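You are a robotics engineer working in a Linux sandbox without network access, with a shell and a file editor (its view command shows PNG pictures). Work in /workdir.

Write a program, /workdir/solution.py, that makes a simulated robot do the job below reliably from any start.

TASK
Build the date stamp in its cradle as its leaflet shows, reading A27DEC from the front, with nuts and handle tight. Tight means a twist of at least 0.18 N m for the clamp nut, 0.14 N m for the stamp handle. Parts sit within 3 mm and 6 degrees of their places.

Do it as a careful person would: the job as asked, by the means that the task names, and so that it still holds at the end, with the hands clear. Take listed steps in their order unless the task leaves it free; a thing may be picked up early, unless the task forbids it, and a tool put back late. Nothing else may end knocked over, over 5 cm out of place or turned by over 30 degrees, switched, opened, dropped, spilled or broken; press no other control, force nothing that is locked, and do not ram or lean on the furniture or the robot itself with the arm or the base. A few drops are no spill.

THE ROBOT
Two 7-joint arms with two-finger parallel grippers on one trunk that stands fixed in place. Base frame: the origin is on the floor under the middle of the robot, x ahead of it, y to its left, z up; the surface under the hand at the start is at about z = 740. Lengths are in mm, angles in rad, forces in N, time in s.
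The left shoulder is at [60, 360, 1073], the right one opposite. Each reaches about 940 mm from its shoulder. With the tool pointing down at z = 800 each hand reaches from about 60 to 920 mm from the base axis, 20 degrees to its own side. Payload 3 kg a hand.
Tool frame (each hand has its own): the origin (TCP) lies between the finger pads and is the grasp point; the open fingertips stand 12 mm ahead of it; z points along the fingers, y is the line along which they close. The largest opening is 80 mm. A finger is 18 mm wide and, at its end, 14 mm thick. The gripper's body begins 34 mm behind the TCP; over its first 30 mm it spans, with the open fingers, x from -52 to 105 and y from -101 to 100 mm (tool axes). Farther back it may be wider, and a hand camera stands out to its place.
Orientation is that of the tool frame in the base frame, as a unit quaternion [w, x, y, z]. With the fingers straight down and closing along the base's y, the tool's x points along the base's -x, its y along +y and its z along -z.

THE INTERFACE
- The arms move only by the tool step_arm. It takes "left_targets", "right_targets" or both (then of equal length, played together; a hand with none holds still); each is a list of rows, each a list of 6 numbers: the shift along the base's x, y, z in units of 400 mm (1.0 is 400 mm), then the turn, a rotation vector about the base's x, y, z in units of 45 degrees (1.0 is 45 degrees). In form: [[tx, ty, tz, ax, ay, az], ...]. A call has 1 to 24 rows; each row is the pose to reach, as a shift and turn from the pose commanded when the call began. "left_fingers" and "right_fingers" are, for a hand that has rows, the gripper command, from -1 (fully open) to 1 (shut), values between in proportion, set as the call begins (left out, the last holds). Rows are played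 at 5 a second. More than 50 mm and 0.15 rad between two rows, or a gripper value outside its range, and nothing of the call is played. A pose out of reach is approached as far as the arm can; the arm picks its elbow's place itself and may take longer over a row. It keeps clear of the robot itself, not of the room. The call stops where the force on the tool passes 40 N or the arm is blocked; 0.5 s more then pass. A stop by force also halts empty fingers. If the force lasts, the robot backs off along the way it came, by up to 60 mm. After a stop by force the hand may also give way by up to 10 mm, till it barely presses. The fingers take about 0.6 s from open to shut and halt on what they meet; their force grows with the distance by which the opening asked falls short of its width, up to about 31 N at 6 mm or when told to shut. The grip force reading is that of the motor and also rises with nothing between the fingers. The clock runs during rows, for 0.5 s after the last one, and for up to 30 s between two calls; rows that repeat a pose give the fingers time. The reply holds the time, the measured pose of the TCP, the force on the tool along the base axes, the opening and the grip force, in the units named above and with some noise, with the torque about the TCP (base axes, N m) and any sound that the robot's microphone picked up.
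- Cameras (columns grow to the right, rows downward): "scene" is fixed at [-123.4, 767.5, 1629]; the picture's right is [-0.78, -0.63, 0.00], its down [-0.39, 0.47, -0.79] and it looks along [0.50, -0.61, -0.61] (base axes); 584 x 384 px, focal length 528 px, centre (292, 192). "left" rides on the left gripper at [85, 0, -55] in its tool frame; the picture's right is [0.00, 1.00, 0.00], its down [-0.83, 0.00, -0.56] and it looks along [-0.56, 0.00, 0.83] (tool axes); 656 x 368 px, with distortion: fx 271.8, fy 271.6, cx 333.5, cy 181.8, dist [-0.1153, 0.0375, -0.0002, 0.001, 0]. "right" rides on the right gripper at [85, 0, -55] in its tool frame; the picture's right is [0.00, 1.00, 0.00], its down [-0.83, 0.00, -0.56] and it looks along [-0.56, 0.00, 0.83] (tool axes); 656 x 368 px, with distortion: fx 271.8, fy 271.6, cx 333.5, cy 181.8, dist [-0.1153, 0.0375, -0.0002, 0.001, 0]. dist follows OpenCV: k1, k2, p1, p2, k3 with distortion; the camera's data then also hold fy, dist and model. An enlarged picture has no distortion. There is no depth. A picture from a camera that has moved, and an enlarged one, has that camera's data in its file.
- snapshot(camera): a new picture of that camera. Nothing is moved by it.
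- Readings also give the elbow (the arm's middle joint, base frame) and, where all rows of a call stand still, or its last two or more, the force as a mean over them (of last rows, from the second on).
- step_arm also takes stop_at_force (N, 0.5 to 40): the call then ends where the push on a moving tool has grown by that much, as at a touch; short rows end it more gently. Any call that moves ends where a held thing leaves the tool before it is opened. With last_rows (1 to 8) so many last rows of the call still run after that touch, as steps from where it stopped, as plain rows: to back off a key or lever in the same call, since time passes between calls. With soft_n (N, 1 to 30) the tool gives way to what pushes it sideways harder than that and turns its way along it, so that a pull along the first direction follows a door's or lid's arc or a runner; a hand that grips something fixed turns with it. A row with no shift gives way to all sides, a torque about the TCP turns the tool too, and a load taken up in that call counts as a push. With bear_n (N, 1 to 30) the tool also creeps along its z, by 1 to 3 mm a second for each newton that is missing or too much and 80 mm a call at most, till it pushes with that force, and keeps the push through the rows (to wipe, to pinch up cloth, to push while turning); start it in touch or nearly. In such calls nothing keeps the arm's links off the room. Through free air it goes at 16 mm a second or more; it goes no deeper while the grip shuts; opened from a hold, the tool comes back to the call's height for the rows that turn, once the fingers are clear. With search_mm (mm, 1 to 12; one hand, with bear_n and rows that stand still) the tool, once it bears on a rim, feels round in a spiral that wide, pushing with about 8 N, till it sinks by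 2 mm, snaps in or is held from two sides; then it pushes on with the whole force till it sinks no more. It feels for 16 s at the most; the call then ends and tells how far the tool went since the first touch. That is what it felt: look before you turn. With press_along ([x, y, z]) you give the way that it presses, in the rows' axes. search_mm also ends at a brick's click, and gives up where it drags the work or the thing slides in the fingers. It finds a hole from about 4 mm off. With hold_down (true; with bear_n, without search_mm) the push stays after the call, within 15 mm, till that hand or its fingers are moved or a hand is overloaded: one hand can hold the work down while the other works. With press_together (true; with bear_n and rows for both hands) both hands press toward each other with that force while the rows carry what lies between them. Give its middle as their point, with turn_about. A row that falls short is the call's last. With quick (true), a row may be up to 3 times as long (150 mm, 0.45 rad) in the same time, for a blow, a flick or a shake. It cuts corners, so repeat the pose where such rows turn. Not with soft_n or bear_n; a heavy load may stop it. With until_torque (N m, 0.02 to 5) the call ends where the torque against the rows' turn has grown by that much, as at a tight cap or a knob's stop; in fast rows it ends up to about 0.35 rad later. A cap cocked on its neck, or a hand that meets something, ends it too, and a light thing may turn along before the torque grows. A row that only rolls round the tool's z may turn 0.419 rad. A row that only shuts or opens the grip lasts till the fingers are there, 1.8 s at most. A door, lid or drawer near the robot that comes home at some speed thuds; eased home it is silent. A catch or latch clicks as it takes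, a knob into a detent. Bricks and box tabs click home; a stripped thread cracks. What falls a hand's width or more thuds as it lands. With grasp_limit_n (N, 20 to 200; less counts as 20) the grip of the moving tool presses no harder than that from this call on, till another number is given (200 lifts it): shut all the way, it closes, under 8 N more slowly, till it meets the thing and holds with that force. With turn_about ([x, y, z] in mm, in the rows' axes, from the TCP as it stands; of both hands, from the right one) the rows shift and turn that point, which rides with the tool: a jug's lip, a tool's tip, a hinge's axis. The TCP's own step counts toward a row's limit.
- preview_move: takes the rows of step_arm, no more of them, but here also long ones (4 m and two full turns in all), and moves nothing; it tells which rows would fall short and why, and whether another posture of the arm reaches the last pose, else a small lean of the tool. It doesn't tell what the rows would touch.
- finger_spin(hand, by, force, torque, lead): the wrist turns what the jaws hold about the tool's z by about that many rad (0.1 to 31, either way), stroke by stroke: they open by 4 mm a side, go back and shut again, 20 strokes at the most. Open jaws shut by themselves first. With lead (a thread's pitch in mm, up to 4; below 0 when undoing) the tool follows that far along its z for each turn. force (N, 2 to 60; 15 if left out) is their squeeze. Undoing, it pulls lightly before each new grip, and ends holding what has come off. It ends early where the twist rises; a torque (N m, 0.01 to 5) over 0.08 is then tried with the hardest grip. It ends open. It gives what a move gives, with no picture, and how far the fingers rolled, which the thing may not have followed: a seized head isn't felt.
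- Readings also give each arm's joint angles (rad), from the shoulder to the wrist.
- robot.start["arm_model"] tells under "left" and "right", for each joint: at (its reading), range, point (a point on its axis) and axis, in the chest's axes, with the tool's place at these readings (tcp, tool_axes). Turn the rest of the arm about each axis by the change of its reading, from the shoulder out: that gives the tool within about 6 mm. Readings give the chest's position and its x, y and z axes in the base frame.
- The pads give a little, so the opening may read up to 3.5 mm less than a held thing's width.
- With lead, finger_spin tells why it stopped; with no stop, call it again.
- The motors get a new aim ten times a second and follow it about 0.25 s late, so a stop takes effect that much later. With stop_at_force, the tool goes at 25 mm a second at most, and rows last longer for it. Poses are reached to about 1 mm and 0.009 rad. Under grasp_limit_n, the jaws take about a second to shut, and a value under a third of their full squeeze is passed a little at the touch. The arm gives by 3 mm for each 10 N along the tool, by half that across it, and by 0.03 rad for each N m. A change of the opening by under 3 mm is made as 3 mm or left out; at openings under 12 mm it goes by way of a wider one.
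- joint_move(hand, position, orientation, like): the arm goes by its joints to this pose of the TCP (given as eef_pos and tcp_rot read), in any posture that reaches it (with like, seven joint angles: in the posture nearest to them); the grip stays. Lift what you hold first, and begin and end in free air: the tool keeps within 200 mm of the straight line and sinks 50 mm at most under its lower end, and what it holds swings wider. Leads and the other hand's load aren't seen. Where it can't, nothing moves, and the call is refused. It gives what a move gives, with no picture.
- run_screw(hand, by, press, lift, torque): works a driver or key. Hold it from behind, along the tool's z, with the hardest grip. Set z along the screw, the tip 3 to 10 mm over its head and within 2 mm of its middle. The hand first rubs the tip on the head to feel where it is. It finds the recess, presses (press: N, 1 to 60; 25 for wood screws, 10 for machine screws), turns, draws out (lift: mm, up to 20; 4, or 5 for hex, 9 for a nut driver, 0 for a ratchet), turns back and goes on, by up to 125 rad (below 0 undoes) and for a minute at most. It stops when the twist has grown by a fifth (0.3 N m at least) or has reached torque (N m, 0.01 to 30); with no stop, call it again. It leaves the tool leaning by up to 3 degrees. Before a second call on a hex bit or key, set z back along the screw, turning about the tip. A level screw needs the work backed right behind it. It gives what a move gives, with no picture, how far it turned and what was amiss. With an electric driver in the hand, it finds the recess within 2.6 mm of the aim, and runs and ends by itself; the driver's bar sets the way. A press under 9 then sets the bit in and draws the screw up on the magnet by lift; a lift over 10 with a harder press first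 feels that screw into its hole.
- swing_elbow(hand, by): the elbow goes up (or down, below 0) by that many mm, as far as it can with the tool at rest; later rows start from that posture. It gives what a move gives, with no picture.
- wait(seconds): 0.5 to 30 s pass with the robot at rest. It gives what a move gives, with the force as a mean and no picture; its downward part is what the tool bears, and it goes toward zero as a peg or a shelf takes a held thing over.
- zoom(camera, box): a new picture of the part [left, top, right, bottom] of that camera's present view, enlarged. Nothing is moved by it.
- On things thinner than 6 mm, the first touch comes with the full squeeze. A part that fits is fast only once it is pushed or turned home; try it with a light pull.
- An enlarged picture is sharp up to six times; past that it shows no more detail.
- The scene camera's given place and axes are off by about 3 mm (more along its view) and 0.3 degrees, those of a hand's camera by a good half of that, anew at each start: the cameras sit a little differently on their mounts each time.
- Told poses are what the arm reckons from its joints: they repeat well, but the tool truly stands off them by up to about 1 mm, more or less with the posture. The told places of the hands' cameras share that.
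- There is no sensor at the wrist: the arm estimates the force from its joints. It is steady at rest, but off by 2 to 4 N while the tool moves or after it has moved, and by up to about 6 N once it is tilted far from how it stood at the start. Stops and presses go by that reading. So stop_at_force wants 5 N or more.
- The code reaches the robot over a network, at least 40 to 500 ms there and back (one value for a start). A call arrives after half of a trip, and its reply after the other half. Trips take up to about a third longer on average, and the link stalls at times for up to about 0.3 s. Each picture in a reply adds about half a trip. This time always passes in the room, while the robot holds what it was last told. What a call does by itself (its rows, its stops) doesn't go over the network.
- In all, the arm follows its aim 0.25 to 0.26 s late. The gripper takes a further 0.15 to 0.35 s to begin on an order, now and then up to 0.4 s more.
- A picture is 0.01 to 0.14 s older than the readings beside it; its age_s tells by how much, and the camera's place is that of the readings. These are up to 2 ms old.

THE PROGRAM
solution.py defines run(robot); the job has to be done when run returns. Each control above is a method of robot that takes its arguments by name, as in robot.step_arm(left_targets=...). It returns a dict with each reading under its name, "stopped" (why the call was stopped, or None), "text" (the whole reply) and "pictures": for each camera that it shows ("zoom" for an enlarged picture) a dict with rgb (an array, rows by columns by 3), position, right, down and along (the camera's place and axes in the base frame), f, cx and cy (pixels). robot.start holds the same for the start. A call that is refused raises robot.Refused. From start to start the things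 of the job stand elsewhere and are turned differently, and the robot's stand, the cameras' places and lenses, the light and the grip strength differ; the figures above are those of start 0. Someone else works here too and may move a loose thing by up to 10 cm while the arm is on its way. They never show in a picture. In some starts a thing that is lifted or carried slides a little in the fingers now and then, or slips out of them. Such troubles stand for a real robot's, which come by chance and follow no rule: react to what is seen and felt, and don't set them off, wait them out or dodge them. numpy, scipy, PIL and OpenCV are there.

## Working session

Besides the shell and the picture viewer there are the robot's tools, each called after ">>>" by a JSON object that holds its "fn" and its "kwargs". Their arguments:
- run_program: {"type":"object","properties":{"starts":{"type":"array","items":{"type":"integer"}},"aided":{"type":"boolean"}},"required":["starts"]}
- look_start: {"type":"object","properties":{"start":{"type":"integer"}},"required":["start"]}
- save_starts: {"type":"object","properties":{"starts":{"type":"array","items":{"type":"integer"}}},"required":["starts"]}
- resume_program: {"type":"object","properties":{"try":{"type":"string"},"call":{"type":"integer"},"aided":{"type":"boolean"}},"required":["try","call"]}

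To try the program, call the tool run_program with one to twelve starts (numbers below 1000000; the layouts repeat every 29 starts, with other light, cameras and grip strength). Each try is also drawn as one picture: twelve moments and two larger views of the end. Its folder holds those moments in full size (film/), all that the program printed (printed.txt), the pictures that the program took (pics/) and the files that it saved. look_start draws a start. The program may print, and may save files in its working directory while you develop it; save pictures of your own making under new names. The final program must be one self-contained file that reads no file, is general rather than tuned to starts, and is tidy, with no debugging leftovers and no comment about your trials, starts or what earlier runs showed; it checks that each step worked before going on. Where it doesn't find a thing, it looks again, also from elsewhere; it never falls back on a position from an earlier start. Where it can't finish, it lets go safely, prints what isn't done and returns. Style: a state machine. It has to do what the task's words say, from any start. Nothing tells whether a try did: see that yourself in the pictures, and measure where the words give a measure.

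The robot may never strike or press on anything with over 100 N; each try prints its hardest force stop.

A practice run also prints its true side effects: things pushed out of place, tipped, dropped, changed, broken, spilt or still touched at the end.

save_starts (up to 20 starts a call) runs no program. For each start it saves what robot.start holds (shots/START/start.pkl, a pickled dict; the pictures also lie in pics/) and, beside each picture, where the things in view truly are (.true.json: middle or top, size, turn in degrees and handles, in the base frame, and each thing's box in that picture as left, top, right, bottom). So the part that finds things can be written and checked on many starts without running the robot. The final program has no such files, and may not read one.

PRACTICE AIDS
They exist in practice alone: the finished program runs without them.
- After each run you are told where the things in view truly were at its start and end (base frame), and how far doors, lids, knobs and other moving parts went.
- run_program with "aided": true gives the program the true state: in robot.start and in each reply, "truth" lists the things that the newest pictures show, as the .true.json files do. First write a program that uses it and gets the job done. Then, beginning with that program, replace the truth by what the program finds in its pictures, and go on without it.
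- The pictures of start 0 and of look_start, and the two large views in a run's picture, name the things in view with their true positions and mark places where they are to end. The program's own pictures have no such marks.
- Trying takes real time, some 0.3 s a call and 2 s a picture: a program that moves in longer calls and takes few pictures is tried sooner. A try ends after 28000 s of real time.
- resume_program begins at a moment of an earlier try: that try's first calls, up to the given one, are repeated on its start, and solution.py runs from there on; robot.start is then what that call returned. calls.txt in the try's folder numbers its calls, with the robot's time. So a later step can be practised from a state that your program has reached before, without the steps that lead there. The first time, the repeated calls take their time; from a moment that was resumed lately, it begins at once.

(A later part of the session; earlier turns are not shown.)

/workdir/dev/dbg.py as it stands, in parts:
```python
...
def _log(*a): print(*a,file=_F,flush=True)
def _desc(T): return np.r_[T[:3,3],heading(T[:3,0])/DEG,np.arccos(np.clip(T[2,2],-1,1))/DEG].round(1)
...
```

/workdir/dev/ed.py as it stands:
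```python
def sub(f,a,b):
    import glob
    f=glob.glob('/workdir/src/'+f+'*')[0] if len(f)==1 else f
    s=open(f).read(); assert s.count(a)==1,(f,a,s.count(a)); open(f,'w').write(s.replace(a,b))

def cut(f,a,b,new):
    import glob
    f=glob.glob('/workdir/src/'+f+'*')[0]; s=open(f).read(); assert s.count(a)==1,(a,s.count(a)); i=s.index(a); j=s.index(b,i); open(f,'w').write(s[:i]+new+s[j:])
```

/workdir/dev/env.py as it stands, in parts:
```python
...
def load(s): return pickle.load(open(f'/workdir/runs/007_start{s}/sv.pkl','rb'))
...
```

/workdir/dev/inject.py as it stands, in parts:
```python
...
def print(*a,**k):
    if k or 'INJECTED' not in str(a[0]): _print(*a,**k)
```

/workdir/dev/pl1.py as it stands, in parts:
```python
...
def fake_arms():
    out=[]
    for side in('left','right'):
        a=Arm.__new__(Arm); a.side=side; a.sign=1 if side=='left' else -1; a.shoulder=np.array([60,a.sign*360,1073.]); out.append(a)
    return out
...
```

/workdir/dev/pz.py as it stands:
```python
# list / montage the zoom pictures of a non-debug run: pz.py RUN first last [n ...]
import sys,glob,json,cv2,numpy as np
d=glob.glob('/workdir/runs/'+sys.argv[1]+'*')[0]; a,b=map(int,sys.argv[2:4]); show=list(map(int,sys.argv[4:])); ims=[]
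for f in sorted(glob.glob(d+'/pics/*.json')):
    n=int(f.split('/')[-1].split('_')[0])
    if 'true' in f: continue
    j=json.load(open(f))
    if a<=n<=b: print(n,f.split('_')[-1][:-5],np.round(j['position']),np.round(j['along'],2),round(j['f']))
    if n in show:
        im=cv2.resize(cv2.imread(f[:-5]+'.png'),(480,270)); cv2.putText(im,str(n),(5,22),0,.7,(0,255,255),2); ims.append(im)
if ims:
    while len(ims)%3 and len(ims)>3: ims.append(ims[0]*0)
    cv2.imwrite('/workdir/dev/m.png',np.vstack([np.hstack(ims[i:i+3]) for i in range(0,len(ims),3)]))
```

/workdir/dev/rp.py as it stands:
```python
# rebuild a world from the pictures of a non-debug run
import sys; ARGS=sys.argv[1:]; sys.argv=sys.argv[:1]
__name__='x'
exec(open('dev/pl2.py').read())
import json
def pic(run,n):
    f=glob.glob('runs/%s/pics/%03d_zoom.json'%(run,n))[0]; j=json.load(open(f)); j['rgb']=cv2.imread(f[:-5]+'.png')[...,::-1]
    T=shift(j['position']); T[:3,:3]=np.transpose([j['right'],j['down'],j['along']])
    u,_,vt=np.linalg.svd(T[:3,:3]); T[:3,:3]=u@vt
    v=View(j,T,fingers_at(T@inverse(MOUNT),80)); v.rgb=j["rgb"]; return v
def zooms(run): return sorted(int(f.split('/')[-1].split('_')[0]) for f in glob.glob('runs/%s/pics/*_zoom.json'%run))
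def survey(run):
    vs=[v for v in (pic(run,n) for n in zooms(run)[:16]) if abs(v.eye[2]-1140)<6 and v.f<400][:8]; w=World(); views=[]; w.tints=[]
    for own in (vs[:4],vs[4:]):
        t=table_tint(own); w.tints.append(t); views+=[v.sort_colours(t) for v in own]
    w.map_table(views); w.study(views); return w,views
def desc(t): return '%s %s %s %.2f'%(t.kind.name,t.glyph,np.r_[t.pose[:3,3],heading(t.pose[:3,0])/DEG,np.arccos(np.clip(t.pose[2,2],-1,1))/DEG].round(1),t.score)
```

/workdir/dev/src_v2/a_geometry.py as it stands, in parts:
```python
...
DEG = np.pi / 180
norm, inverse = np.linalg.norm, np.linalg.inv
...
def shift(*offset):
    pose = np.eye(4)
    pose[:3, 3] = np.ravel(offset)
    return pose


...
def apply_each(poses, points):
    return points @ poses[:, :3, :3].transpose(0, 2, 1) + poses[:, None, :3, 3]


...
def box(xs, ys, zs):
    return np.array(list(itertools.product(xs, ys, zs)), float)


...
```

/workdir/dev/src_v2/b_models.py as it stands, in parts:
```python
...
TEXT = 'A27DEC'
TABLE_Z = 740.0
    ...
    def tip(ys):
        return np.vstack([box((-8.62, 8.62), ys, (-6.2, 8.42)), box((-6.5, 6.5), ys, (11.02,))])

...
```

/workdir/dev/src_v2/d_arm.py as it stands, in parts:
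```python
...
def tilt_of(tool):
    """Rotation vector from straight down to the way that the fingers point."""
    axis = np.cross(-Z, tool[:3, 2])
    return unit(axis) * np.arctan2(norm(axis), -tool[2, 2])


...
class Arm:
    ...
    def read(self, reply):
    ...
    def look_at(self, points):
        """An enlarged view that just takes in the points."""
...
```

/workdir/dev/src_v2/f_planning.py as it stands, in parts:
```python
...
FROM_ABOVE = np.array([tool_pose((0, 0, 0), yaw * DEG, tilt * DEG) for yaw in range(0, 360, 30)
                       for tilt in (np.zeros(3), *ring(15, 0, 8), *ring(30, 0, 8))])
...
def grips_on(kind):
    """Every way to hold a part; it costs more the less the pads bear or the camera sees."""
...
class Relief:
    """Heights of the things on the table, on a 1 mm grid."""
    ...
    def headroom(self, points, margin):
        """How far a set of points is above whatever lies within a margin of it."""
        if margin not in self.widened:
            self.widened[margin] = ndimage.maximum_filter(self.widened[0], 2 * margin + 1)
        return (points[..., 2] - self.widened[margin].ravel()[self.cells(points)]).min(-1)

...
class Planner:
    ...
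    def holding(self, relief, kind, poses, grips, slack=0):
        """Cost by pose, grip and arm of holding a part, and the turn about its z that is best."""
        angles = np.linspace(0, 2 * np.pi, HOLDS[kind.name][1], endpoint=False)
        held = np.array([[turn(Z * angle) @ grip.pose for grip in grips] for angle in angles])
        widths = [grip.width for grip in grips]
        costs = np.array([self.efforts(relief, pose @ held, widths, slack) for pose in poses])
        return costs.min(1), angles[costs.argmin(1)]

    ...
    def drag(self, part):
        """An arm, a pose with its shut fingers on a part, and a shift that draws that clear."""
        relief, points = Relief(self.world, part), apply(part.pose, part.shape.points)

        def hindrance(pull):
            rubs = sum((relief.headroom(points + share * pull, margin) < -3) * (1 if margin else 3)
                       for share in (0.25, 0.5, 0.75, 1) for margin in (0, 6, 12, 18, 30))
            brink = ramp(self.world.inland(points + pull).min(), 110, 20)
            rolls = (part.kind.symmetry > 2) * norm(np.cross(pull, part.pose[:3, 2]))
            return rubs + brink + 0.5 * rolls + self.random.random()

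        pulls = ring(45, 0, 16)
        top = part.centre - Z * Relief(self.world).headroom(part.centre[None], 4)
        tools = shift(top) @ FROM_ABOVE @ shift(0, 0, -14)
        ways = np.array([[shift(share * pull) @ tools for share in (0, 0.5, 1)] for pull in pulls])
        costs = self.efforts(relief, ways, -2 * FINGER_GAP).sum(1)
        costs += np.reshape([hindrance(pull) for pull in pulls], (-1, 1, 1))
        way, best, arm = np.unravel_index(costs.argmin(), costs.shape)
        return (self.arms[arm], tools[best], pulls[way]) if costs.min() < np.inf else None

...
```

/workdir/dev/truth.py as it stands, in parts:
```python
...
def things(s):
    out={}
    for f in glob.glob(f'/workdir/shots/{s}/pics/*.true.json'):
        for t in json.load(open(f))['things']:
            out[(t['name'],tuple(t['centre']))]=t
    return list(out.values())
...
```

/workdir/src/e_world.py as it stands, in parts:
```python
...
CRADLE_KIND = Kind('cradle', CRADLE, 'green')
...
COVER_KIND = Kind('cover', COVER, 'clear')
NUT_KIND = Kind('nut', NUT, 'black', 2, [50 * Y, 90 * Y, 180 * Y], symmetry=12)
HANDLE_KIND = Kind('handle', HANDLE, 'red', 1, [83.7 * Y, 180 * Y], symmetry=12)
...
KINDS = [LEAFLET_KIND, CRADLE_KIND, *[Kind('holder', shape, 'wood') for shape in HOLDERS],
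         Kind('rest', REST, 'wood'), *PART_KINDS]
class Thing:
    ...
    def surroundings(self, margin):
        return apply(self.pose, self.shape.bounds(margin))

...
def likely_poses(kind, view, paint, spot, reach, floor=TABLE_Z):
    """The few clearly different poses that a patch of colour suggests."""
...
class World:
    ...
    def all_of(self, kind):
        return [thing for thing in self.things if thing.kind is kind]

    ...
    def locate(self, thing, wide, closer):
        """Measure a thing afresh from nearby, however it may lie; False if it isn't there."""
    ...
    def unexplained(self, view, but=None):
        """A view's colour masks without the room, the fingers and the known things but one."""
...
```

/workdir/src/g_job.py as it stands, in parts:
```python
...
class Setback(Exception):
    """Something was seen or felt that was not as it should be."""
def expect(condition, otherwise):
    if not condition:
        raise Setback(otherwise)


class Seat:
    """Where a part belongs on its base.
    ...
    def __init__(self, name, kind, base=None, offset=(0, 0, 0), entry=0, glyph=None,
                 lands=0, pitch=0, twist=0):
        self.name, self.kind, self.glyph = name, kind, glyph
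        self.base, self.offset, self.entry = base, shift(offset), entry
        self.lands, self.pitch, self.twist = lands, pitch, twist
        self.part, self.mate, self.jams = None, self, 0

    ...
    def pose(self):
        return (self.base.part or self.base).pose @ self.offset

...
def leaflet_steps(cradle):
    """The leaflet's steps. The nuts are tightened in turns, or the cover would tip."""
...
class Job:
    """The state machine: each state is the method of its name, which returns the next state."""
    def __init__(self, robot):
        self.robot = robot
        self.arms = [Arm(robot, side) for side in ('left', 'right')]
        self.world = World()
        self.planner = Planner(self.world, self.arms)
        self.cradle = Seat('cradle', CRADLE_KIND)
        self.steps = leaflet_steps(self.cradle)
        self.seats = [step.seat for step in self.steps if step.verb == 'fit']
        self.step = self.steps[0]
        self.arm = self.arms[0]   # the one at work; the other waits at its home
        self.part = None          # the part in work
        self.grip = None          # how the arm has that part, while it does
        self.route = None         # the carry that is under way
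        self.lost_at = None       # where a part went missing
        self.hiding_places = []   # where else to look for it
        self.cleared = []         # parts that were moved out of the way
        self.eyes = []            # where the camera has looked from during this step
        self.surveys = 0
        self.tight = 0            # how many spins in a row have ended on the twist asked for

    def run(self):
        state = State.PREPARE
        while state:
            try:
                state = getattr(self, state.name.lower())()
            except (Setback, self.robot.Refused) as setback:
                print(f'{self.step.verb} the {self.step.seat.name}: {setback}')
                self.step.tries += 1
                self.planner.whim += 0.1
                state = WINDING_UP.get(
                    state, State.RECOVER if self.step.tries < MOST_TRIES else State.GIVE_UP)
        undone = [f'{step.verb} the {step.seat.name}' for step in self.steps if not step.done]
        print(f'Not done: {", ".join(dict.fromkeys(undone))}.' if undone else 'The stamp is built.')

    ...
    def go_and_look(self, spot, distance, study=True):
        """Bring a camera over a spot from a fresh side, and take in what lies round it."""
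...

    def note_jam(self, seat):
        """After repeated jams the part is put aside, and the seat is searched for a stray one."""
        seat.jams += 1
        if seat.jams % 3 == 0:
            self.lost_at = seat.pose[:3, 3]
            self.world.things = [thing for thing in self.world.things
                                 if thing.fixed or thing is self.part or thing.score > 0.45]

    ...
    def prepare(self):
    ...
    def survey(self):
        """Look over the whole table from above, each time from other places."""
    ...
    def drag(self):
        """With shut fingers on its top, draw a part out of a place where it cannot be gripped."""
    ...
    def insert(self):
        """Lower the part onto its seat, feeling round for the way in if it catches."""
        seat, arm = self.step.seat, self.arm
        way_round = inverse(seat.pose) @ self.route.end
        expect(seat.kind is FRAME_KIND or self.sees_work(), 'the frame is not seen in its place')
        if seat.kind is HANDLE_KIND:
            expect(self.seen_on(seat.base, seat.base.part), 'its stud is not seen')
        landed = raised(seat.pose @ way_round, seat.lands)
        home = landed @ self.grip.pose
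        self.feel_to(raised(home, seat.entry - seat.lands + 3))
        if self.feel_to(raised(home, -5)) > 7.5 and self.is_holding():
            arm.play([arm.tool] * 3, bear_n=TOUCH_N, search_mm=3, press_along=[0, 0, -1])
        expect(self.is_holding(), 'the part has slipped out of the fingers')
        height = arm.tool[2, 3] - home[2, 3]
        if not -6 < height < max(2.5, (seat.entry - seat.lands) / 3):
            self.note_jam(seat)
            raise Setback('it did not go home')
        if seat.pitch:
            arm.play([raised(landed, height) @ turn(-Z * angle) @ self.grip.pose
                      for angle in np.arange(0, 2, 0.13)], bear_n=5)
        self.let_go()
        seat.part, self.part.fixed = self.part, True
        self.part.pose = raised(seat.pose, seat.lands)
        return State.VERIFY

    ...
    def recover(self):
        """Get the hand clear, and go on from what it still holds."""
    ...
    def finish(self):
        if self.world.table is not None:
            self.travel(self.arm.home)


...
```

```bash
cd /workdir && cat > dev/t13.py <<'E'
exec(open('dev/rp.py').read())
res={**pickle.load(open('dev/surv0.pkl','rb')),**pickle.load(open('dev/surv1.pkl','rb'))}
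for run in ARGS:
    w=World(); w.things=[]
    for k,p,g,sc in res[run]: t=Thing(KINDS[k],p); t.glyph=g; w.things.append(t)
    cr=Seat('cradle',CRADLE_KIND); cr.part=w.all_of(CRADLE_KIND)[0]; c=cr.part.pose[:2,3]
    w.table=np.array([[c[0]-243,c[1]-566],[c[0]+415,c[1]+566]]).astype(int)
    P=Planner(w,fake_arms()); seats=[s.seat for s in leaflet_steps(cr) if s.verb=='fit']
    for s in seats[:8]:
        t=next(t for t in w.all_of(s.kind) if t.glyph in (s.glyph,None) and not t.fixed); t.pose=s.pose; t.fixed=True
    w.things=[t for t in w.things if t.kind not in (NUT_KIND,HANDLE_KIND)]
    R=Relief(w); print(run,c.round(),desc(w.things[0]))
    for x in np.arange(c[0]+220,c[0]+50,-15):
        row=''
        for y in np.arange(c[1]+60,c[1]-330,-30):
            p=shift(x,y,740.4)
            if R.headroom(np.array([[x,y,741.]]),14)<0: row+='  # '; continue
            k=P.holding(R,NUT_KIND,[p],grips_on(NUT_KIND))[0].min(); row+='%4.1f'%k if k<9 else '  - '
        print(int(x),row)
E
python3 dev/t13.py 041_start128 042_start137
```

```text
041_start128 [635. -24.] leaflet None [791.3 -53.4 740.  -84.4   0. ] 0.00
855   #   #   #   #   #   #   #   #   #   #   #  0.7 0.5
840   #   #   #   #   #   #   #   #   #   #   #  0.3 0.3
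825   #   #   #   #   #   #   #   #   #   #   #  0.2 0.1
810   #   #   #   #   #   #   #   #   #   #   #  0.1 0.1
795   #   #   #   #   #   #   #   #   #   #  0.2 0.1 0.0
780   #   #   #   #   #  0.5 0.4 0.4 0.1 0.1 0.1 0.0 0.0
765  0.3 0.3 0.3 0.3 0.5 0.5 0.2 0.1 0.0 0.0 0.0 0.0 0.0
750  0.3 0.1 0.1 0.2 0.1 0.0 0.0 0.0 0.0 0.0 0.0 0.0 0.0
735  0.4 0.4 0.4 0.4 0.1 0.1 0.1 0.0 0.0 0.0 0.0 0.0 0.0
720  0.4 0.4 0.4 0.2 0.1 0.1 0.1 0.0 0.0 0.0 0.0 0.0 0.0
705  0.4 0.4 0.1 0.1 0.1 0.1 0.0 0.0 0.0 0.0 0.0 0.0 0.0
690   #   #   #   #   #   #   #  0.0 0.0 0.0 0.0 0.0 0.0
042_start137 [732. -22.] leaflet None [901.1  -8.1 740.  -96.7   0. ] 0.00
952   #   #   #   #   #   #   #   #   #   #   -   -   - 
937   #   #   #   #   #   #   #   #   #   #   -   -   - 
922   #   #   #   #   #   #   #   #   #   #   -   -  2.0
907   #   #   #   #   #   #   #   #   #   #  1.2 0.9 0.9
892   #   #   #   #   #   #   #   #   #   #  0.6 0.5 0.5
877  1.4  -   -  1.2 1.1  #   #   #   #   #  0.4 0.4 0.4
862  1.2  -  2.3 1.0 0.7 0.5 0.4 0.4 0.4 0.3 0.2 0.2 0.2
847  1.1 1.5 1.3 1.0 0.8 0.6 0.4 0.4 0.2 0.2 0.1 0.1 0.1
832  1.2  -  1.4 1.1 0.8 0.6 0.5 0.3 0.1 0.1 0.1 0.1 0.1
817   -   -   -  1.5 1.2 1.0 0.7 0.2 0.1 0.1 0.1 0.1 0.1
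802   -   -   -   -   -  1.4 0.9 0.1 0.1 0.1 0.1 0.1 0.1
787   #   #   #   #   #   #   #  0.1 0.1 0.0 0.0 0.0 0.0
```

```bash
cd /workdir && sed -n '/^def nut_shape/,/^$/p;/^def finger_shape/,/^NUT/p' src/b_models.py; sed -n '/^def shift/,/^$/p;/^def apply_each/,/^$/p' src/a_geometry.py; ls dev/p_*; cat dev/p_drag.py 2>/dev/null | head -40; cat dev/build.py
```

```text
def nut_shape():
    rim = apply(turn(Z * 15 * DEG), lathe([(13.5, 6), (13.5, NUT_HEIGHT)], 12))
    return Shape([(rim, 'black'), (lathe([(8, 0), (8, 6)]), 'black')],
                 [ring(4.3, NUT_HEIGHT), ring(4.3, 0)], spacing=0.9)

def finger_shape():
    """A finger in tool axes, its pad's face at y = 0."""
    def tip(ys):
        return np.vstack([box((-8.62, 8.62), ys, (-6.2, 8.42)), box((-6.5, 6.5), ys, (11.02,))])

    shank = np.vstack([box((-8.62, 8.62), (8.13, 15.7), (-6.2,)),
                       box((-10.74, 10.74), (16.44, 24.15), (-22,))])
    return Shape([(tip((-0.3, 3)), 'vague'), (tip((3, 9.45)), 'black'),
                  (tip((9.45, 14.4)), 'white'), (shank, 'white'),
                  (box((-11.5, 11.5), (12, 28), (-40, -21)), 'vague')], spacing=0.6)


CRADLE, FRAME, COVER = cradle_shape(), frame_shape(), cover_shape()
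COVER_STUD = Shape(COVER.pieces[1:], spacing=0.4)
NUT, HANDLE, FINGER = nut_shape(), handle_shape(), finger_shape()
def shift(*offset):
    pose = np.eye(4)
    pose[:3, 3] = np.ravel(offset)
    return pose

def apply_each(poses, points):
    return points @ poses[:, :3, :3].transpose(0, 2, 1) + poses[:, None, :3, 3]

dev/p_drag.py
dev/p_drop.py
dev/p_elbow.py
dev/p_ik.py
dev/p_ref.py
def run(robot):
    j=Job(robot); j.prepare(); j.survey(); w=j.world
    parts=w.all_of(COVER_KIND)+w.all_of(HANDLE_KIND)+w.all_of(NUT_KIND)[:1]+sorted([t for t in w.things if t.kind.name=='type'],key=lambda t:t.pose[2,2])[:1]
    def see(p):
        closer=[]
        for _ in range(2):
            wide=j.go_and_look(p.centre,160+.6*p.kind.radius,False); closer.append(j.arm.look_at(p.surroundings(24)))
        return w.locate(p,wide,closer)
    for p in parts:
        try:
            j.part=p; j.eyes=[]; see(p); a=p.centre; t0=_desc(p.pose)[3:]; j.drag(); b=p.centre; ok=see(p)
            print(p.kind.name,t0,'from',a.round(),'meant',(b-a).round(),'got',ok,(p.centre-a).round(),_desc(p.pose)[3:])
        except Setback as e: print(p.kind.name,e)
    j.finish()
import glob,sys
# usage: build.py [upto-letter] [extra files...]
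args=sys.argv[1:]
upto=args.pop(0) if args and len(args[0])==1 else 'z'
fs=[f for f in sorted(glob.glob('/workdir/src/*.py')) if f.split('/')[-1][0]<=upto]+args
open('/workdir/solution.py','w').write('\n\n\n'.join(open(f).read().strip('\n') for f in fs)+'\n')
```

```bash
cd /workdir && python3 - <<'E'
exec(open('dev/ed.py').read())
sub('f',"""        tools = shift(top) @ FROM_ABOVE @ shift(0, 0, -14)
        ways = np.array([[shift(share * pull) @ tools for share in (0, 0.5, 1)] for pull in pulls])
""","""        tips = apply_each(FROM_ABOVE, box((-7, 7), (-14, 14), (12,)))
        lowest = [tip[tip[:, 2] < tip[:, 2].min() + 0.5].mean(0) for tip in tips]
        tools = np.array([shift(top - low) for low in lowest]) @ FROM_ABOVE
        shares = np.array([0, 0.5, 1]) - 0.11   # pressed behind its middle, it does not tip over
        ways = np.array([[shift(share * pull) @ tools for share in shares] for pull in pulls])
""")
sub('f',"return (self.arms[arm], tools[best], pulls[way]) if","return (self.arms[arm], ways[way, 0, best], pulls[way]) if")
E
cat > dev/p_drag.py <<'E'
def run(robot):
    j=Job(robot); j.prepare(); j.survey(); w=j.world
    parts=w.all_of(NUT_KIND)*3+w.all_of(HANDLE_KIND)+sorted([t for t in w.things if t.kind.name=='type' and t.glyph in (*TEXT,None)],key=lambda t:t.pose[2,2])[:1]+w.all_of(COVER_KIND)
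    def see(p):
        closer=[]; j.planner.whim=0; j.eyes=[]
        for _ in range(2):
            wide=j.go_and_look(p.centre,160+.6*p.kind.radius,False); closer.append(j.arm.look_at(p.surroundings(40)))
        if p.kind is not COVER_KIND:
            g=likely_poses(p.kind,wide,w.unexplained(wide,p),p.centre,50)
            if g: p.pose=g[0]
        return w.locate(p,wide,closer)
    seen=[]
    for p in parts:
        try:
            j.part=p
            if p not in seen: see(p); seen.append(p)
            a=p.centre; t0=_desc(p.pose)[4]; j.planner.whim=2; j.drag(); tl=norm(tilt_of(j.arm.tool))/DEG; b=p.centre; ok=see(p)
            print(p.kind.name,'tilt %d tool %d meant'%(t0,tl),(b-a)[:2].round(),'got',ok,(p.centre-a)[:2].round(),int(_desc(p.pose)[4]))
        except Setback as e: print(p.kind.name,e); j.recover()
    j.finish()
E
awk 'length>100' src/*.py; python3 dev/build.py dev/dbg.py dev/p_drag.py
```

```text
(no output)
```

>>> {"fn": "run_program", "kwargs": {"starts": [134,139], "aided": true}}

```text
start 134: the program ran to its end; ended at 475 s after 266 calls; force stops 0; side effects: none; picture: runs/044_start134/film.png
truly, at the start (base frame, mm): type frame middle [513.0, -241.0, 762.0], turned -9.0 degrees; letter a type middle [697.0, 192.0, 756.0], turned 76.0 degrees; figure two type middle [699.0, 141.0, 756.0], turned -159.0 degrees; figure seven type middle [444.0, 54.0, 748.0], turned -112.0 degrees; letter d type middle [596.0, 313.0, 756.0], turned -161.0 degrees; letter e type middle [411.0, 146.0, 756.0], turned 50.0 degrees; letter c type middle [455.0, 284.0, 756.0], turned 137.0 degrees; clear cover middle [500.0, -81.0, 748.0], turned -138.0 degrees; clamp nut middle [759.0, -189.0, 749.0], turned -51.0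 degrees; clamp nut middle [721.0, -305.0, 749.0], turned -82.0 degrees; stamp handle middle [800.0, -383.0, 755.0], turned 136.0 degrees; cover rest middle [600.0, -345.0, 746.0], turned -90.0 degrees; letter b type middle [640.0, 230.0, 762.0], turned -90.0 degrees; letter holder middle [640.0, 190.0, 749.0], turned -90.0 degrees; figure three type middle [506.0, 129.0, 762.0], turned -89.0 degrees; figure four type middle [506.0, 89.0, 762.0], turned -89.0 degrees
truly, at the end (base frame, mm): type frame middle [513.0, -241.0, 762.0], turned -9.0 degrees; letter a type middle [712.0, 220.0, 748.0], turned 42.0 degrees; figure two type middle [699.0, 141.0, 756.0], turned -159.0 degrees; figure seven type middle [444.0, 54.0, 748.0], turned -112.0 degrees; letter d type middle [596.0, 313.0, 756.0], turned -161.0 degrees; letter e type middle [411.0, 146.0, 756.0], turned 50.0 degrees; letter c type middle [455.0, 284.0, 756.0], turned 137.0 degrees; clear cover middle [501.0, -125.0, 748.0], turned -138.0 degrees; clamp nut middle [743.0, -149.0, 749.0], turned -51.0 degrees; clamp nut middle [731.0, -252.0, 749.0], turned -83.0 degrees; stamp handle middle [831.0, -415.0, 755.0], turned 80.0 degrees; cover rest middle [600.0, -345.0, 746.0], turned -90.0 degrees; figure three type middle [506.0, 129.0, 762.0], turned -89.0 degrees; letter b type middle [640.0, 230.0, 762.0], turned -90.0 degrees
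nut tilt 0 tool 15 meant [17. 42.] got True [18. 40.] 0
nut tilt 0 tool 15 meant [-17.  42.] got True [-16.  41.] 0
nut tilt 0 tool 14 meant [-42. -17.] got True [-42. -18.] 0
nut tilt 0 tool 15 meant [  0. -45.] got True [ -1. -45.] 0
nut tilt 0 tool 0 meant [32. 32.] got True [33. 31.] 0
nut tilt 0 tool 15 meant [ 0. 45.] got True [ 1. 44.] 0
handle tilt 83 tool 29 meant [ 32. -32.] got True [ 31. -32.] 83
type tilt 0 tool 14 meant [32. 32.] got True [15. 29.] 91
cover tilt 0 tool 0 meant [  0. -45.] got True [  1. -43.] 0

start 139: the program ran to its end; ended at 415 s after 273 calls; force stops 0; side effects: none; picture: runs/044_start139/film.png
truly, at the start (base frame, mm): type frame middle [537.0, -330.0, 762.0], turned 91.0 degrees; letter a type middle [761.0, 348.0, 756.0], turned -98.0 degrees; figure two type middle [495.0, -53.0, 756.0], turned -107.0 degrees; figure seven type middle [756.0, -98.0, 756.0], turned -99.0 degrees; letter d type middle [818.0, 40.0, 756.0], turned -69.0 degrees; letter e type middle [488.0, 136.0, 756.0], turned -111.0 degrees; letter c type middle [616.0, 331.0, 756.0], turned 40.0 degrees; clear cover middle [550.0, -202.0, 748.0], turned 177.0 degrees; clamp nut middle [822.0, -175.0, 749.0], turned -147.0 degrees; clamp nut middle [728.0, -323.0, 749.0], turned 18.0 degrees; stamp handle middle [797.0, -295.0, 776.0], turned -64.0 degrees; figure four type middle [570.0, 170.0, 762.0], turned -90.0 degrees; figure three type middle [570.0, 210.0, 762.0], turned -90.0 degrees; figure holder middle [570.0, 190.0, 749.0], turned -90.0 degrees; letter b type middle [690.0, 230.0, 762.0], turned -90.0 degrees; letter holder middle [690.0, 190.0, 749.0], turned -90.0 degrees
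truly, at the end (base frame, mm): type frame middle [537.0, -330.0, 762.0], turned 91.0 degrees; letter a type middle [789.0, 346.0, 752.0], turned -101.0 degrees; figure two type middle [495.0, -53.0, 756.0], turned -107.0 degrees; figure seven type middle [756.0, -98.0, 756.0], turned -99.0 degrees; letter d type middle [818.0, 40.0, 756.0], turned -69.0 degrees; letter e type middle [488.0, 136.0, 756.0], turned -111.0 degrees; letter c type middle [616.0, 331.0, 756.0], turned 40.0 degrees; clear cover middle [591.0, -219.0, 748.0], turned 176.0 degrees; clamp nut middle [807.0, -186.0, 752.0], turned 150.0 degrees; clamp nut middle [805.0, -397.0, 749.0], turned 18.0 degrees; stamp handle middle [767.0, -291.0, 755.0], turned -56.0 degrees; figure three type middle [570.0, 210.0, 762.0], turned -90.0 degrees; figure four type middle [570.0, 170.0, 762.0], turned -90.0 degrees; figure holder middle [570.0, 190.0, 749.0], turned -90.0 degrees; cover rest middle [650.0, -345.0, 746.0], turned -90.0 degrees
nut tilt 1 tool 14 meant [-42.  17.] got True [-42.  18.] 0
nut tilt 0 tool 15 meant [  0. -45.] got True [  1. -44.] 0
nut tilt 0 tool 15 meant [ 42. -17.] got True [ 41. -15.] 0
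nut tilt 0 tool 14 meant [45.  0.] got True [45. -0.] 0
nut tilt 0 tool 14 meant [-32. -32.] got True [-13. -14.] 90
nut tilt 0 tool 15 meant [ 32. -32.] got True [ 31. -31.] 0
handle tilt 0 tool 0 meant [-42. -17.] got True [-29.   3.] 83
type tilt 1 tool 0 meant [ 42. -17.] got True [29. -2.] 90
cover tilt 1 tool 0 meant [ 42. -17.] got True [ 41. -16.] 1
```

```bash
cd /workdir && python3 - <<'E'
exec(open('dev/ed.py').read())
sub('g',"""        undone = [f'{step.verb} the {step.seat.name}' for step in self.steps if not step.done]
""","""        undone = [f'{step.verb} the {seat.name}' for step in self.steps if not step.done
                  for seat in (step.seat, step.seat.mate if step.verb == 'tighten' else step.seat)]
""")
E
for d in runs/043* runs/039* runs/038*; do echo -n "${d#runs/} "; grep "held cover" $d/trace.txt | awk '{printf "%s ", $NF}'; echo; done; cat > dev/t14.py <<'E'
exec(open('dev/rp.py').read())
run=ARGS[0]
for n in zooms(run):
    j=json.load(open('runs/%s/pics/%03d_zoom.json'%(run,n)))
    if int(ARGS[1])<n<int(ARGS[2]): print(n,np.round(j['position']),round(j['f']),end=' | ')
E
python3 dev/t14.py 042_start135 300 480
```

```text
043_start134 0.64 0.52 
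043_start140 0.7 0.5 
043_start141 0.71 0.67 0.69 0.62 
043_start142 0.58 0.56 
043_start143 0.56 0.54 0.57 0.53 
043_start144 0.62 0.54 
043_start145 0.63 0.57 
043_start146 0.61 0.64 0.63 0.48 
039_start100 0.72 0.67 0.69 0.59 0.56 
039_start103 0.69 0.71 0.71 0.66 
039_start105 0.61 0.45 
039_start106 0.67 0.42 0.48 
039_start109 0.55 0.48 
039_start113 0.66 0.55 
039_start96 0.6 0.5 
039_start97 0.56 
038_start104 0.61 0.64 0.6 0.42 
038_start105 
038_start108 0.56 0.61 0.7 0.57 
038_start112 0.59 0.67 0.68 
038_start114 0.69 0.72 0.7 0.64 
038_start116 0.62 0.59 0.5 
038_start122 0.6 0.59 
038_start95 0.61 0.61 0.41 0.4 
305 [670. 456. 910.] 315 | 306 [670. 456. 910.] 850 | 311 [686. 350. 870.] 854 | 316 [685. 352. 854.] 494 | 328 [613.  85. 840.] 491 | 336 [533.   2. 911.] 315 | 337 [533.   2. 911.] 941 | 343 [652.  68. 911.] 315 | 344 [652.  68. 911.] 709 | 354 [697.  -0. 886.] 1033 | 360 [697.   1. 869.] 529 | 366 [ 734. -159.  879.] 528 | 367 [ 734. -159.  879.] 344 | 372 [ 735. -158.  900.] 330 | 373 [ 735. -158.  900.] 1027 | 377 [ 514. -396.  942.] 315 | 378 [ 514. -396.  942.] 356 | 384 [ 662. -484.  942.] 315 | 385 [ 662. -484.  942.] 348 | 389 [ 570. -471.  871.] 408 | 394 [ 568. -470.  856.] 248 | 405 [821. -25. 893.] 248 | 409 [820. -26. 898.] 248 | 419 [650. -23. 898.] 248 | 422 [651. -24. 901.] 248 | 433 [821. -26. 900.] 248 | 436 [819. -29. 898.] 248 | 437 [819. -29. 898.] 342 | 442 [819. -30. 923.] 418 | 443 [819. -30. 922.] 1581 | 449 [ 656. -196.  902.] 315 | 450 [ 656. -196.  902.] 753 | 455 [ 700. -276.  865.] 956 | 460 [ 698. -275.  851.] 523 | 465 [ 700. -176.  906.] 520 | 466 [ 700. -176.  906.] 360 | 472 [676. -37. 927.] 381 | 473 [676. -37. 927.] 743 | 
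```

```bash
cd /workdir && python3 dev/pz.py 042_start135 0 -1 394 405 409 419 422 436
```

```text
(no output)
```

View /workdir/dev/m.png

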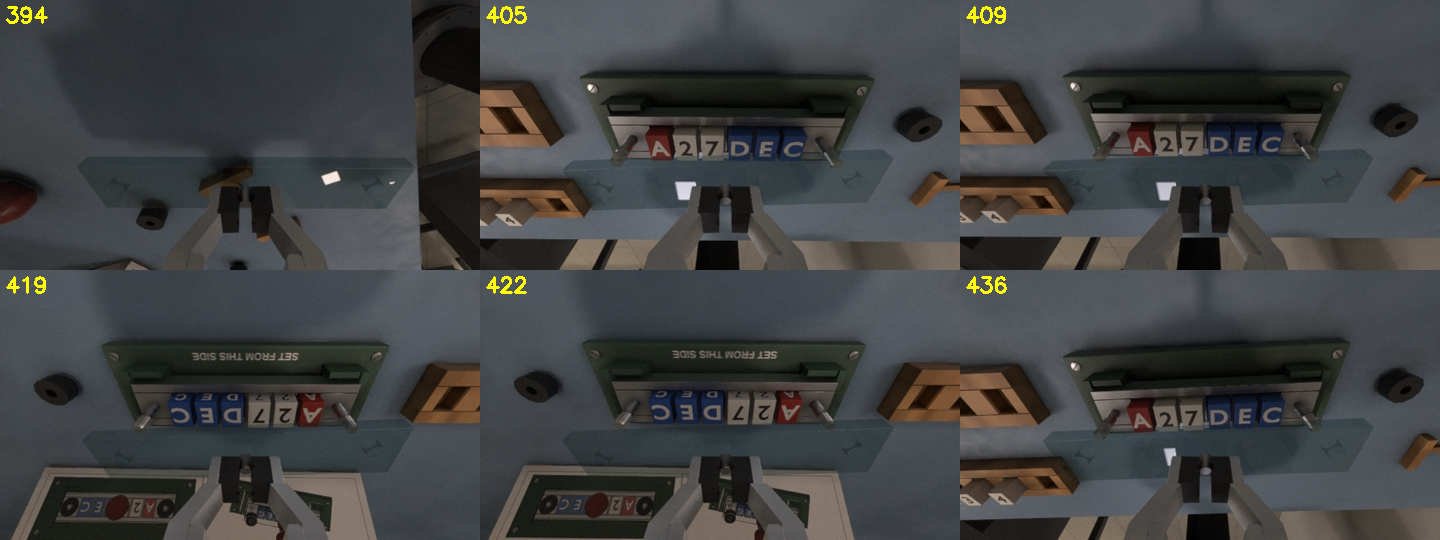

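```bash
cd /workdir && python3 - <<'E'
exec(open('dev/ed.py').read())
sub('g',"""        if not -6 < height < max(2.5, (seat.entry - seat.lands) / 3):
            self.note_jam(seat)
            raise Setback('it did not go home')
""","""        expect(-6 < height < max(2.5, (seat.entry - seat.lands) / 3), 'it did not go home')
""")
sub('g','''    def note_jam(self, seat):
        """After repeated jams the part is put aside, and the seat is searched for a stray one."""
        seat.jams += 1
        if seat.jams % 3 == 0:
''','''    def note_hitch(self, seat):
        """At every third hitch the part is put aside, and the seat is searched for a stray one."""
        seat.hitches += 1
        if seat.hitches % 3 == 0:
''')
sub('g',"self.part, self.mate, self.jams = None, self, 0","self.part, self.mate, self.hitches = None, self, 0")
sub('g',"""            self.grip = None
        if self.arm.tool[2, 3] < TABLE_Z + 140:
""","""            self.grip = None
        elif self.grip:
            self.note_hitch(self.step.seat)
        if self.arm.tool[2, 3] < TABLE_Z + 140:
""")
E
cat > dev/inject3.py <<'E'
_ins=Job.insert; _cnt={}
def _insert(self):
    s=self.step.seat
    if s.glyph in (None,'D') and s.name!='right clamp nut' and _cnt.get(s.name,0)<3:
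        _cnt[s.name]=_cnt.get(s.name,0)+1; _log('  !! forced'); raise Setback('X')
    return _ins(self)
Job.insert=_insert
_pr=print
def print(*a,**k):
    if not str(a[0]).endswith(': X'): _pr(*a,**k)
E
awk 'length>100' src/*.py; grep -n "jam" src/*.py; python3 dev/build.py dev/dbg.py dev/inject3.py
```

```text
(no output)
```

>>> {"fn": "run_program", "kwargs": {"starts": [134,135,138]}}

```text
start 134: the program ran to its end; ended at 2109 s after 1124 calls; force stops 0; side effects: none; picture: runs/045_start134/film.png
truly, at the start (base frame, mm): type frame middle [513.0, -241.0, 762.0], turned -9.0 degrees; letter a type middle [697.0, 192.0, 756.0], turned 76.0 degrees; figure two type middle [699.0, 141.0, 756.0], turned -159.0 degrees; figure seven type middle [444.0, 54.0, 748.0], turned -112.0 degrees; letter d type middle [596.0, 313.0, 756.0], turned -161.0 degrees; letter e type middle [411.0, 146.0, 756.0], turned 50.0 degrees; letter c type middle [455.0, 284.0, 756.0], turned 137.0 degrees; clear cover middle [500.0, -81.0, 748.0], turned -138.0 degrees; clamp nut middle [759.0, -189.0, 749.0], turned -51.0 degrees; clamp nut middle [721.0, -305.0, 749.0], turned -82.0 degrees; stamp handle middle [800.0, -383.0, 755.0], turned 136.0 degrees; cover rest middle [600.0, -345.0, 746.0], turned -90.0 degrees; letter b type middle [640.0, 230.0, 762.0], turned -90.0 degrees; letter holder middle [640.0, 190.0, 749.0], turned -90.0 degrees; figure three type middle [506.0, 129.0, 762.0], turned -89.0 degrees; figure four type middle [506.0, 89.0, 762.0], turned -89.0 degrees
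truly, at the end (base frame, mm): type frame middle [635.0, -75.0, 782.0], turned 90.0 degrees; letter a type middle [636.0, -26.0, 772.0], turned -90.0 degrees; figure two type middle [636.0, -45.0, 772.0], turned -90.0 degrees; figure seven type middle [636.0, -65.0, 772.0], turned -90.0 degrees; letter d type middle [636.0, -84.0, 772.0], turned -90.0 degrees; letter e type middle [636.0, -104.0, 772.0], turned -90.0 degrees; letter c type middle [636.0, -124.0, 772.0], turned -90.0 degrees; clear cover middle [732.0, 191.0, 750.0], turned 20.0 degrees; clamp nut middle [759.0, -189.0, 749.0], turned -51.0 degrees; clamp nut middle [721.0, -305.0, 749.0], turned -82.0 degrees; stamp handle middle [800.0, -383.0, 755.0], turned 136.0 degrees; cover rest middle [600.0, -345.0, 746.0], turned -90.0 degrees; figure three type middle [506.0, 129.0, 762.0], turned -89.0 degrees; letter b type middle [640.0, 230.0, 762.0], turned -90.0 degrees
truly, parts that move: spray bottle trigger turns from 0 (shut) to 20 (open) degrees: -0 at the start, -0 to -0 on the way, -0 at the end
fit the type A: stopped (left hand): the held thing left the tool; the commanded pose is now the measured one
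fit the type 2: stopped (left hand): the held thing left the tool; the commanded pose is now the measured one
fit the clear cover: stopped in row 5 (left hand): the held thing left the tool; the commanded pose is now the measured one
fit the clear cover: stopped (left hand): the held thing left the tool; the commanded pose is now the measured one
fit the clear cover: stopped in row 5 (right hand): the held thing left the tool; the commanded pose is now the measured one
fit the clear cover: the fingers did not close on the part as they should
fit the clear cover: the fingers did not close on the part as they should
fit the clear cover: the fingers did not close on the part as they should
fit the clear cover: the fingers did not close on the part as they should
fit the clear cover: the fingers did not close on the part as they should
fit the clear cover: the fingers did not close on the part as they should
fit the clear cover: stopped (left hand): the held thing left the tool; the commanded pose is now the measured one
Not done: fit the clear cover, fit the right clamp nut, run down the right clamp nut, fit the left clamp nut, run down the left clamp nut, tighten the left clamp nut, tighten the right clamp nut, fit the stamp handle, run down the stamp handle, tighten the stamp handle.

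start 135: the program ran to its end; ended at 2236 s after 1145 calls; force stops 0; side effects: none; picture: runs/045_start135/film.png
truly, at the start (base frame, mm): type frame middle [624.0, -140.0, 762.0], turned -51.0 degrees; letter a type middle [821.0, 54.0, 756.0], turned -29.0 degrees; figure two type middle [617.0, -27.0, 756.0], turned -86.0 degrees; figure seven type middle [605.0, 75.0, 756.0], turned 79.0 degrees; letter d type middle [616.0, 131.0, 756.0], turned -71.0 degrees; letter e type middle [678.0, 143.0, 756.0], turned -48.0 degrees; letter c type middle [739.0, 415.0, 756.0], turned 141.0 degrees; clear cover middle [612.0, -397.0, 748.0], turned -29.0 degrees; clamp nut middle [734.0, -197.0, 749.0], turned 19.0 degrees; clamp nut middle [737.0, -364.0, 749.0], turned 114.0 degrees; stamp handle middle [830.0, -468.0, 755.0], turned -65.0 degrees; figure four type middle [620.0, 220.0, 762.0], turned -90.0 degrees; figure three type middle [620.0, 260.0, 762.0], turned -90.0 degrees; figure holder middle [620.0, 240.0, 749.0], turned -90.0 degrees; letter holder middle [740.0, 240.0, 749.0], turned -90.0 degrees; letter b type middle [740.0, 280.0, 762.0], turned -90.0 degrees
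truly, at the end (base frame, mm): type frame middle [735.0, -25.0, 782.0], turned 90.0 degrees; letter a type middle [735.0, 24.0, 772.0], turned -90.0 degrees; figure two type middle [735.0, 5.0, 772.0], turned -90.0 degrees; figure seven type middle [735.0, -15.0, 772.0], turned -90.0 degrees; letter d type middle [735.0, -34.0, 772.0], turned -90.0 degrees; letter e type middle [735.0, -54.0, 772.0], turned -90.0 degrees; letter c type middle [735.0, -74.0, 772.0], turned -90.0 degrees; clear cover middle [735.0, -25.0, 796.0], turned -90.0 degrees; clamp nut middle [735.0, -98.0, 805.0], turned 1.0 degrees; clamp nut middle [735.0, 48.0, 805.0], turned -146.0 degrees; stamp handle middle [735.0, -25.0, 832.0], turned -109.0 degrees; figure three type middle [620.0, 260.0, 762.0], turned -90.0 degrees; figure four type middle [620.0, 220.0, 762.0], turned -90.0 degrees; cover rest middle [642.0, -322.0, 746.0], turned -86.0 degrees; figure holder middle [620.0, 240.0, 749.0], turned -90.0 degrees
The stamp is built.

start 138: the program ran to its end; ended at 2100 s after 1175 calls; force stops 0; side effects: none; picture: runs/045_start138/film.png
truly, at the start (base frame, mm): type frame middle [439.0, -330.0, 762.0], turned -55.0 degrees; letter a type middle [746.0, 193.0, 756.0], turned -129.0 degrees; figure two type middle [678.0, 111.0, 756.0], turned -79.0 degrees; figure seven type middle [449.0, -180.0, 756.0], turned -8.0 degrees; letter d type middle [669.0, 343.0, 756.0], turned 55.0 degrees; letter e type middle [511.0, 355.0, 756.0], turned 87.0 degrees; letter c type middle [392.0, 33.0, 756.0], turned 46.0 degrees; clear cover middle [567.0, -368.0, 755.0], turned 72.0 degrees; clamp nut middle [622.0, -207.0, 749.0], turned -118.0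 degrees; clamp nut middle [669.0, -340.0, 749.0], turned -162.0 degrees; stamp handle middle [733.0, -380.0, 755.0], turned 101.0 degrees; letter holder middle [590.0, 240.0, 749.0], turned -90.0 degrees; figure four type middle [470.0, 220.0, 762.0], turned -90.0 degrees; letter b type middle [590.0, 280.0, 762.0], turned -90.0 degrees; figure three type middle [470.0, 260.0, 762.0], turned -90.0 degrees; figure holder middle [470.0, 240.0, 749.0], turned -90.0 degrees
truly, at the end (base frame, mm): type frame middle [585.0, -25.0, 782.0], turned -90.0 degrees; letter a type middle [585.0, 24.0, 772.0], turned -89.0 degrees; figure two type middle [585.0, 4.0, 772.0], turned -91.0 degrees; figure seven type middle [585.0, -15.0, 772.0], turned -90.0 degrees; letter d type middle [585.0, -35.0, 772.0], turned -89.0 degrees; letter e type middle [585.0, -54.0, 772.0], turned -90.0 degrees; letter c type middle [585.0, -74.0, 772.0], turned -90.0 degrees; clear cover middle [585.0, -25.0, 796.0], turned -90.0 degrees; clamp nut middle [585.0, -98.0, 805.0], turned -49.0 degrees; clamp nut middle [585.0, 48.0, 805.0], turned -9.0 degrees; stamp handle middle [585.0, -25.0, 832.0], turned -107.0 degrees; figure three type middle [470.0, 260.0, 762.0], turned -90.0 degrees; figure four type middle [470.0, 220.0, 762.0], turned -90.0 degrees; figure holder middle [470.0, 240.0, 749.0], turned -90.0 degrees; letter b type middle [590.0, 280.0, 762.0], turned -90.0 degrees; cover rest middle [550.0, -245.0, 746.0], turned -92.0 degrees
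fit the type D: stopped (left hand): the held thing left the tool; the commanded pose is now the measured one
The stamp is built.
```

```bash
cd /workdir; awk '/INSPECT fit clear cover/{f=1} f' runs/045_start134/trace.txt | grep -v "ELBOW\|DEV\|    way\|RECOVER\|      R " | sed 's/np.float64//; s/fit clear cover//; s/  */ /g' | cut -c1-130 | awk '!/^ feel/' | head -150
```

```text
1305 INSPECT left 0.5
 v161 locate True cover None [499.9 -81.2 741.3 42.5 0.3] 0.57
 plan ('left', 36, 'lean', (0.0), '[ 0. 0. 13.]', 'tilts', [0, 0], '[635.4 -75.1 788.5 -90.1 0. ]', True) 0s
1320 PICK left 0.5
 v162 cover [-0.56 -0.25 -0.16 -0.13 0.03 0.06] 0.73
 shut 35.5 30.8
 !! stopped in row 5 (left hand): the held thing left the tool; the commanded pose is now the measured one open 0.0 [498.7 -81.1 7
1341 SEARCH left 2.0
 v165 new cover None [496.7 -78.6 742.1 43.5 1.4] 0.54
1374 INSPECT right 2.5
 v169 locate True cover None [496.5 -78.6 741.1 43.3 0.2] 0.55
 plan ('left', 36, 'lean', (0.0), '[ 0. 0. 13.]', 'tilts', [0, 0], '[635.4 -75.1 788.5 -90.1 0. ]', True) 0s
1393 PICK right 2.5
 v170 cover [-0.31 -0.13 -0.06 -0.14 0.14 0.2 ] 0.75
 shut 35.0 30.8
 v171 held cover [0.36 0.04 0.17 0. 0.01 0.2 ] 0.63
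1420 CARRY left 2.5
 plan ('left', 36, 'lean', (0.0), '[ 0.36 -0.04 13.17]', 'tilts', [0, 0], '[635.4 -75.1 788.5 -90.1 0. ]', True) 0s
 v172 held cover [ 0.01 0. 4.18 0. 0. -0. ] 0.47
1427 CARRY left 3.0
 plan ('left', 36, 'lean', (0.0), '[ 0.37 -0.04 17.35]', 'tilts', [0, 0], '[635.4 -75.1 788.5 -90.1 0. ]', True) 0s
 !! stopped (left hand): the held thing left the tool; the commanded pose is now the measured one open 0.0 [634.9 -75.6 836.8 89.8
1434 SEARCH left 4.5
 v175 new cover None [634.6 -71.8 789.1 90.1 2. ] 0.56
1463 INSPECT right 5.0
 v179 locate True cover None [637.5 -72. 788.3 90. 21.6] 0.58
 plan ('right', 36, 'lean', (0.0), '[ 0. 0. 13.]', 'tilts', [22, 0], '[635.4 -75.1 788.5 89.9 0. ]', True) 0s
1484 PICK right 5.0
 v180 cover [-0.37 -0.03 -2.8 0.15 1.62 -0.07] 0.51
 shut 34.8 31.0
 !! stopped in row 5 (right hand): the held thing left the tool; the commanded pose is now the measured one open 25.0 [642.6 -72.3
1510 SEARCH right 6.5
 v183 new cover None [572.3 -71.8 751.5 84.8 6.9] 0.56
1539 INSPECT left 7.0
 v187 locate True cover None [570.5 -72.1 751. 84.7 3.3] 0.51
 plan ('right', 6, 'lean', (0.0), '[ 0. 0. 20.5]', 'tilts', [3, 0], '[635.4 -75.1 788.5 89.9 0. ]', True) 0s
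1581 PICK right 7.0
 v188 cover [-0.29 0.16 -0.72 0.23 0.66 -0.19] 0.53
 shut 0.0 23.9
 !! the fingers did not close on the part as they should open 0.0 [570.9 -72.5 770.9 174.6 176.9]
1606 SEARCH right 8.5
 v191 new cover None [570.6 -72.6 750.6 84.6 3.3] 0.51
1642 INSPECT right 9.0
 v195 locate True cover None [570.3 -72.1 750.7 84.6 3.1] 0.59
 plan ('left', 6, 'lean', (0.0), '[ 0. 0. 20.5]', 'tilts', [3, 0], '[635.4 -75.1 788.5 -90.1 0. ]', True) 0s
1666 PICK right 9.0
 v196 cover [ 0.72 -0.07 -0.47 0.05 0.22 -0.01] 0.51
 shut 0.0 21.9
 !! the fingers did not close on the part as they should open 0.0 [570.5 -72.3 770.4 174.6 177. ]
1697 SEARCH left 10.5
 v199 new cover None [570.4 -72. 751. 84.6 3.1] 0.54
1721 INSPECT left 11.0
 v203 locate True cover None [570.1 -72.7 750.5 84.6 3.1] 0.5
 plan ('right', 6, 'lean', (0.0), '[ 0. 0. 20.5]', 'tilts', [3, 0], '[635.4 -75.1 788.5 -90.1 0. ]', True) 0s
1745 PICK left 11.0
 v204 cover [ 0.3 0.3 -0.09 -0.08 -0.76 -0.12] 0.53
 shut 0.0 23.9
 !! the fingers did not close on the part as they should open 0.0 [569.9 -73.5 771.1 174.6 176.2]
1776 SEARCH right 12.5
 v207 new cover None [570.4 -72.3 750.5 84.6 3.6] 0.52
1803 INSPECT right 13.0
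 v211 locate True cover None [570.4 -72.1 750.9 84.7 3.4] 0.53
 plan ('left', 6, 'lean', (0.0), '[ 0. 0. 20.5]', 'tilts', [3, 0], '[635.4 -75.1 788.5 -90.1 0. ]', True) 0s
1838 PICK left 13.0
 v212 cover [ 0.09 -0.6 -0.67 0.07 0.18 -0.05] 0.56
 shut 0.0 24.0
 !! the fingers did not close on the part as they should open 0.0 [569.3 -73.8 770.5 84.7 176.7]
1856 SEARCH left 14.5
 v215 new cover None [571.2 -72.9 750.1 84.6 4. ] 0.48
1878 INSPECT left 15.0
 v219 locate True cover None [570.5 -72.4 750.4 84.6 3.2] 0.53
 plan ('right', 6, 'lean', (0.0), '[ 0. 0. 20.5]', 'tilts', [3, 0], '[635.4 -75.1 788.5 -90.1 0. ]', True) 0s
1906 PICK right 15.0
 v220 cover [-0. 0.14 -0.27 0.05 0.12 0.01] 0.53
 shut 0.0 24.2
 !! the fingers did not close on the part as they should open 0.0 [570.2 -73.5 771. 174.5 176.8]
1925 SEARCH right 16.5
 v223 new cover None [570.1 -71.9 750.3 84.5 3.3] 0.48
1950 INSPECT right 17.0
 v227 locate True cover None [570.2 -71.7 750.5 84.6 3.3] 0.52
 plan ('right', 6, 'lean', (0.0), '[ 0. 0. 20.5]', 'tilts', [3, 0], '[635.4 -75.1 788.5 -90.1 0. ]', True) 0s
1973 PICK right 17.0
 v228 cover [ 0.29 -0.56 -0.42 -0.06 0.12 -0.01] 0.53
 shut 0.0 23.9
 !! the fingers did not close on the part as they should open 0.0 [570.3 -73.4 770.6 174.2 176.8]
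2000 SEARCH right 18.5
 v231 new cover None [570.3 -72. 750.5 84.6 3.2] 0.53
2035 INSPECT left 19.0
 v235 locate True cover None [570.5 -72.4 751.3 84.6 3.5] 0.48
 plan ('left', 36, 'lean', (0.0), '[ 0. 0. 13.]', 'tilts', [3, 0], '[635.4 -75.1 788.5 -90.1 0. ]', True) 0s
2062 PICK left 19.0
 v236 cover [ 0. -0.39 -0.5 -0.01 0.16 0.07] 0.6
 shut 35.0 30.9
 v237 held cover [ 0.46 -0.02 0.68 0. 0.06 -0.12] 0.46
2082 CARRY left 19.0
 plan ('left', 36, 'lean', (0.1), '[ 0.46 0.01 13.68]', 'tilts', [3, 0], '[635.4 -75.1 788.5 -90.1 0. ]', True) 0s
 v238 held cover [-0. 0. 0.26 0. 0. -0. ] 0.53
 !! forced
2088 GIVE_UP left 20.0
 plan ('left', 36, 'lean', (0.1), '[ 0.46 0.01 13.95]', 'tilts', [0, 0], '[756. 192. 740. 45. 0.]', False) 0s
 !! stopped (left hand): the held thing left the tool; the commanded pose is now the measured one open 0.0 [ 732.6 191.4 794.1 -16
2099 RELEASE left 21.0
2099 FINISH left 21.0
```

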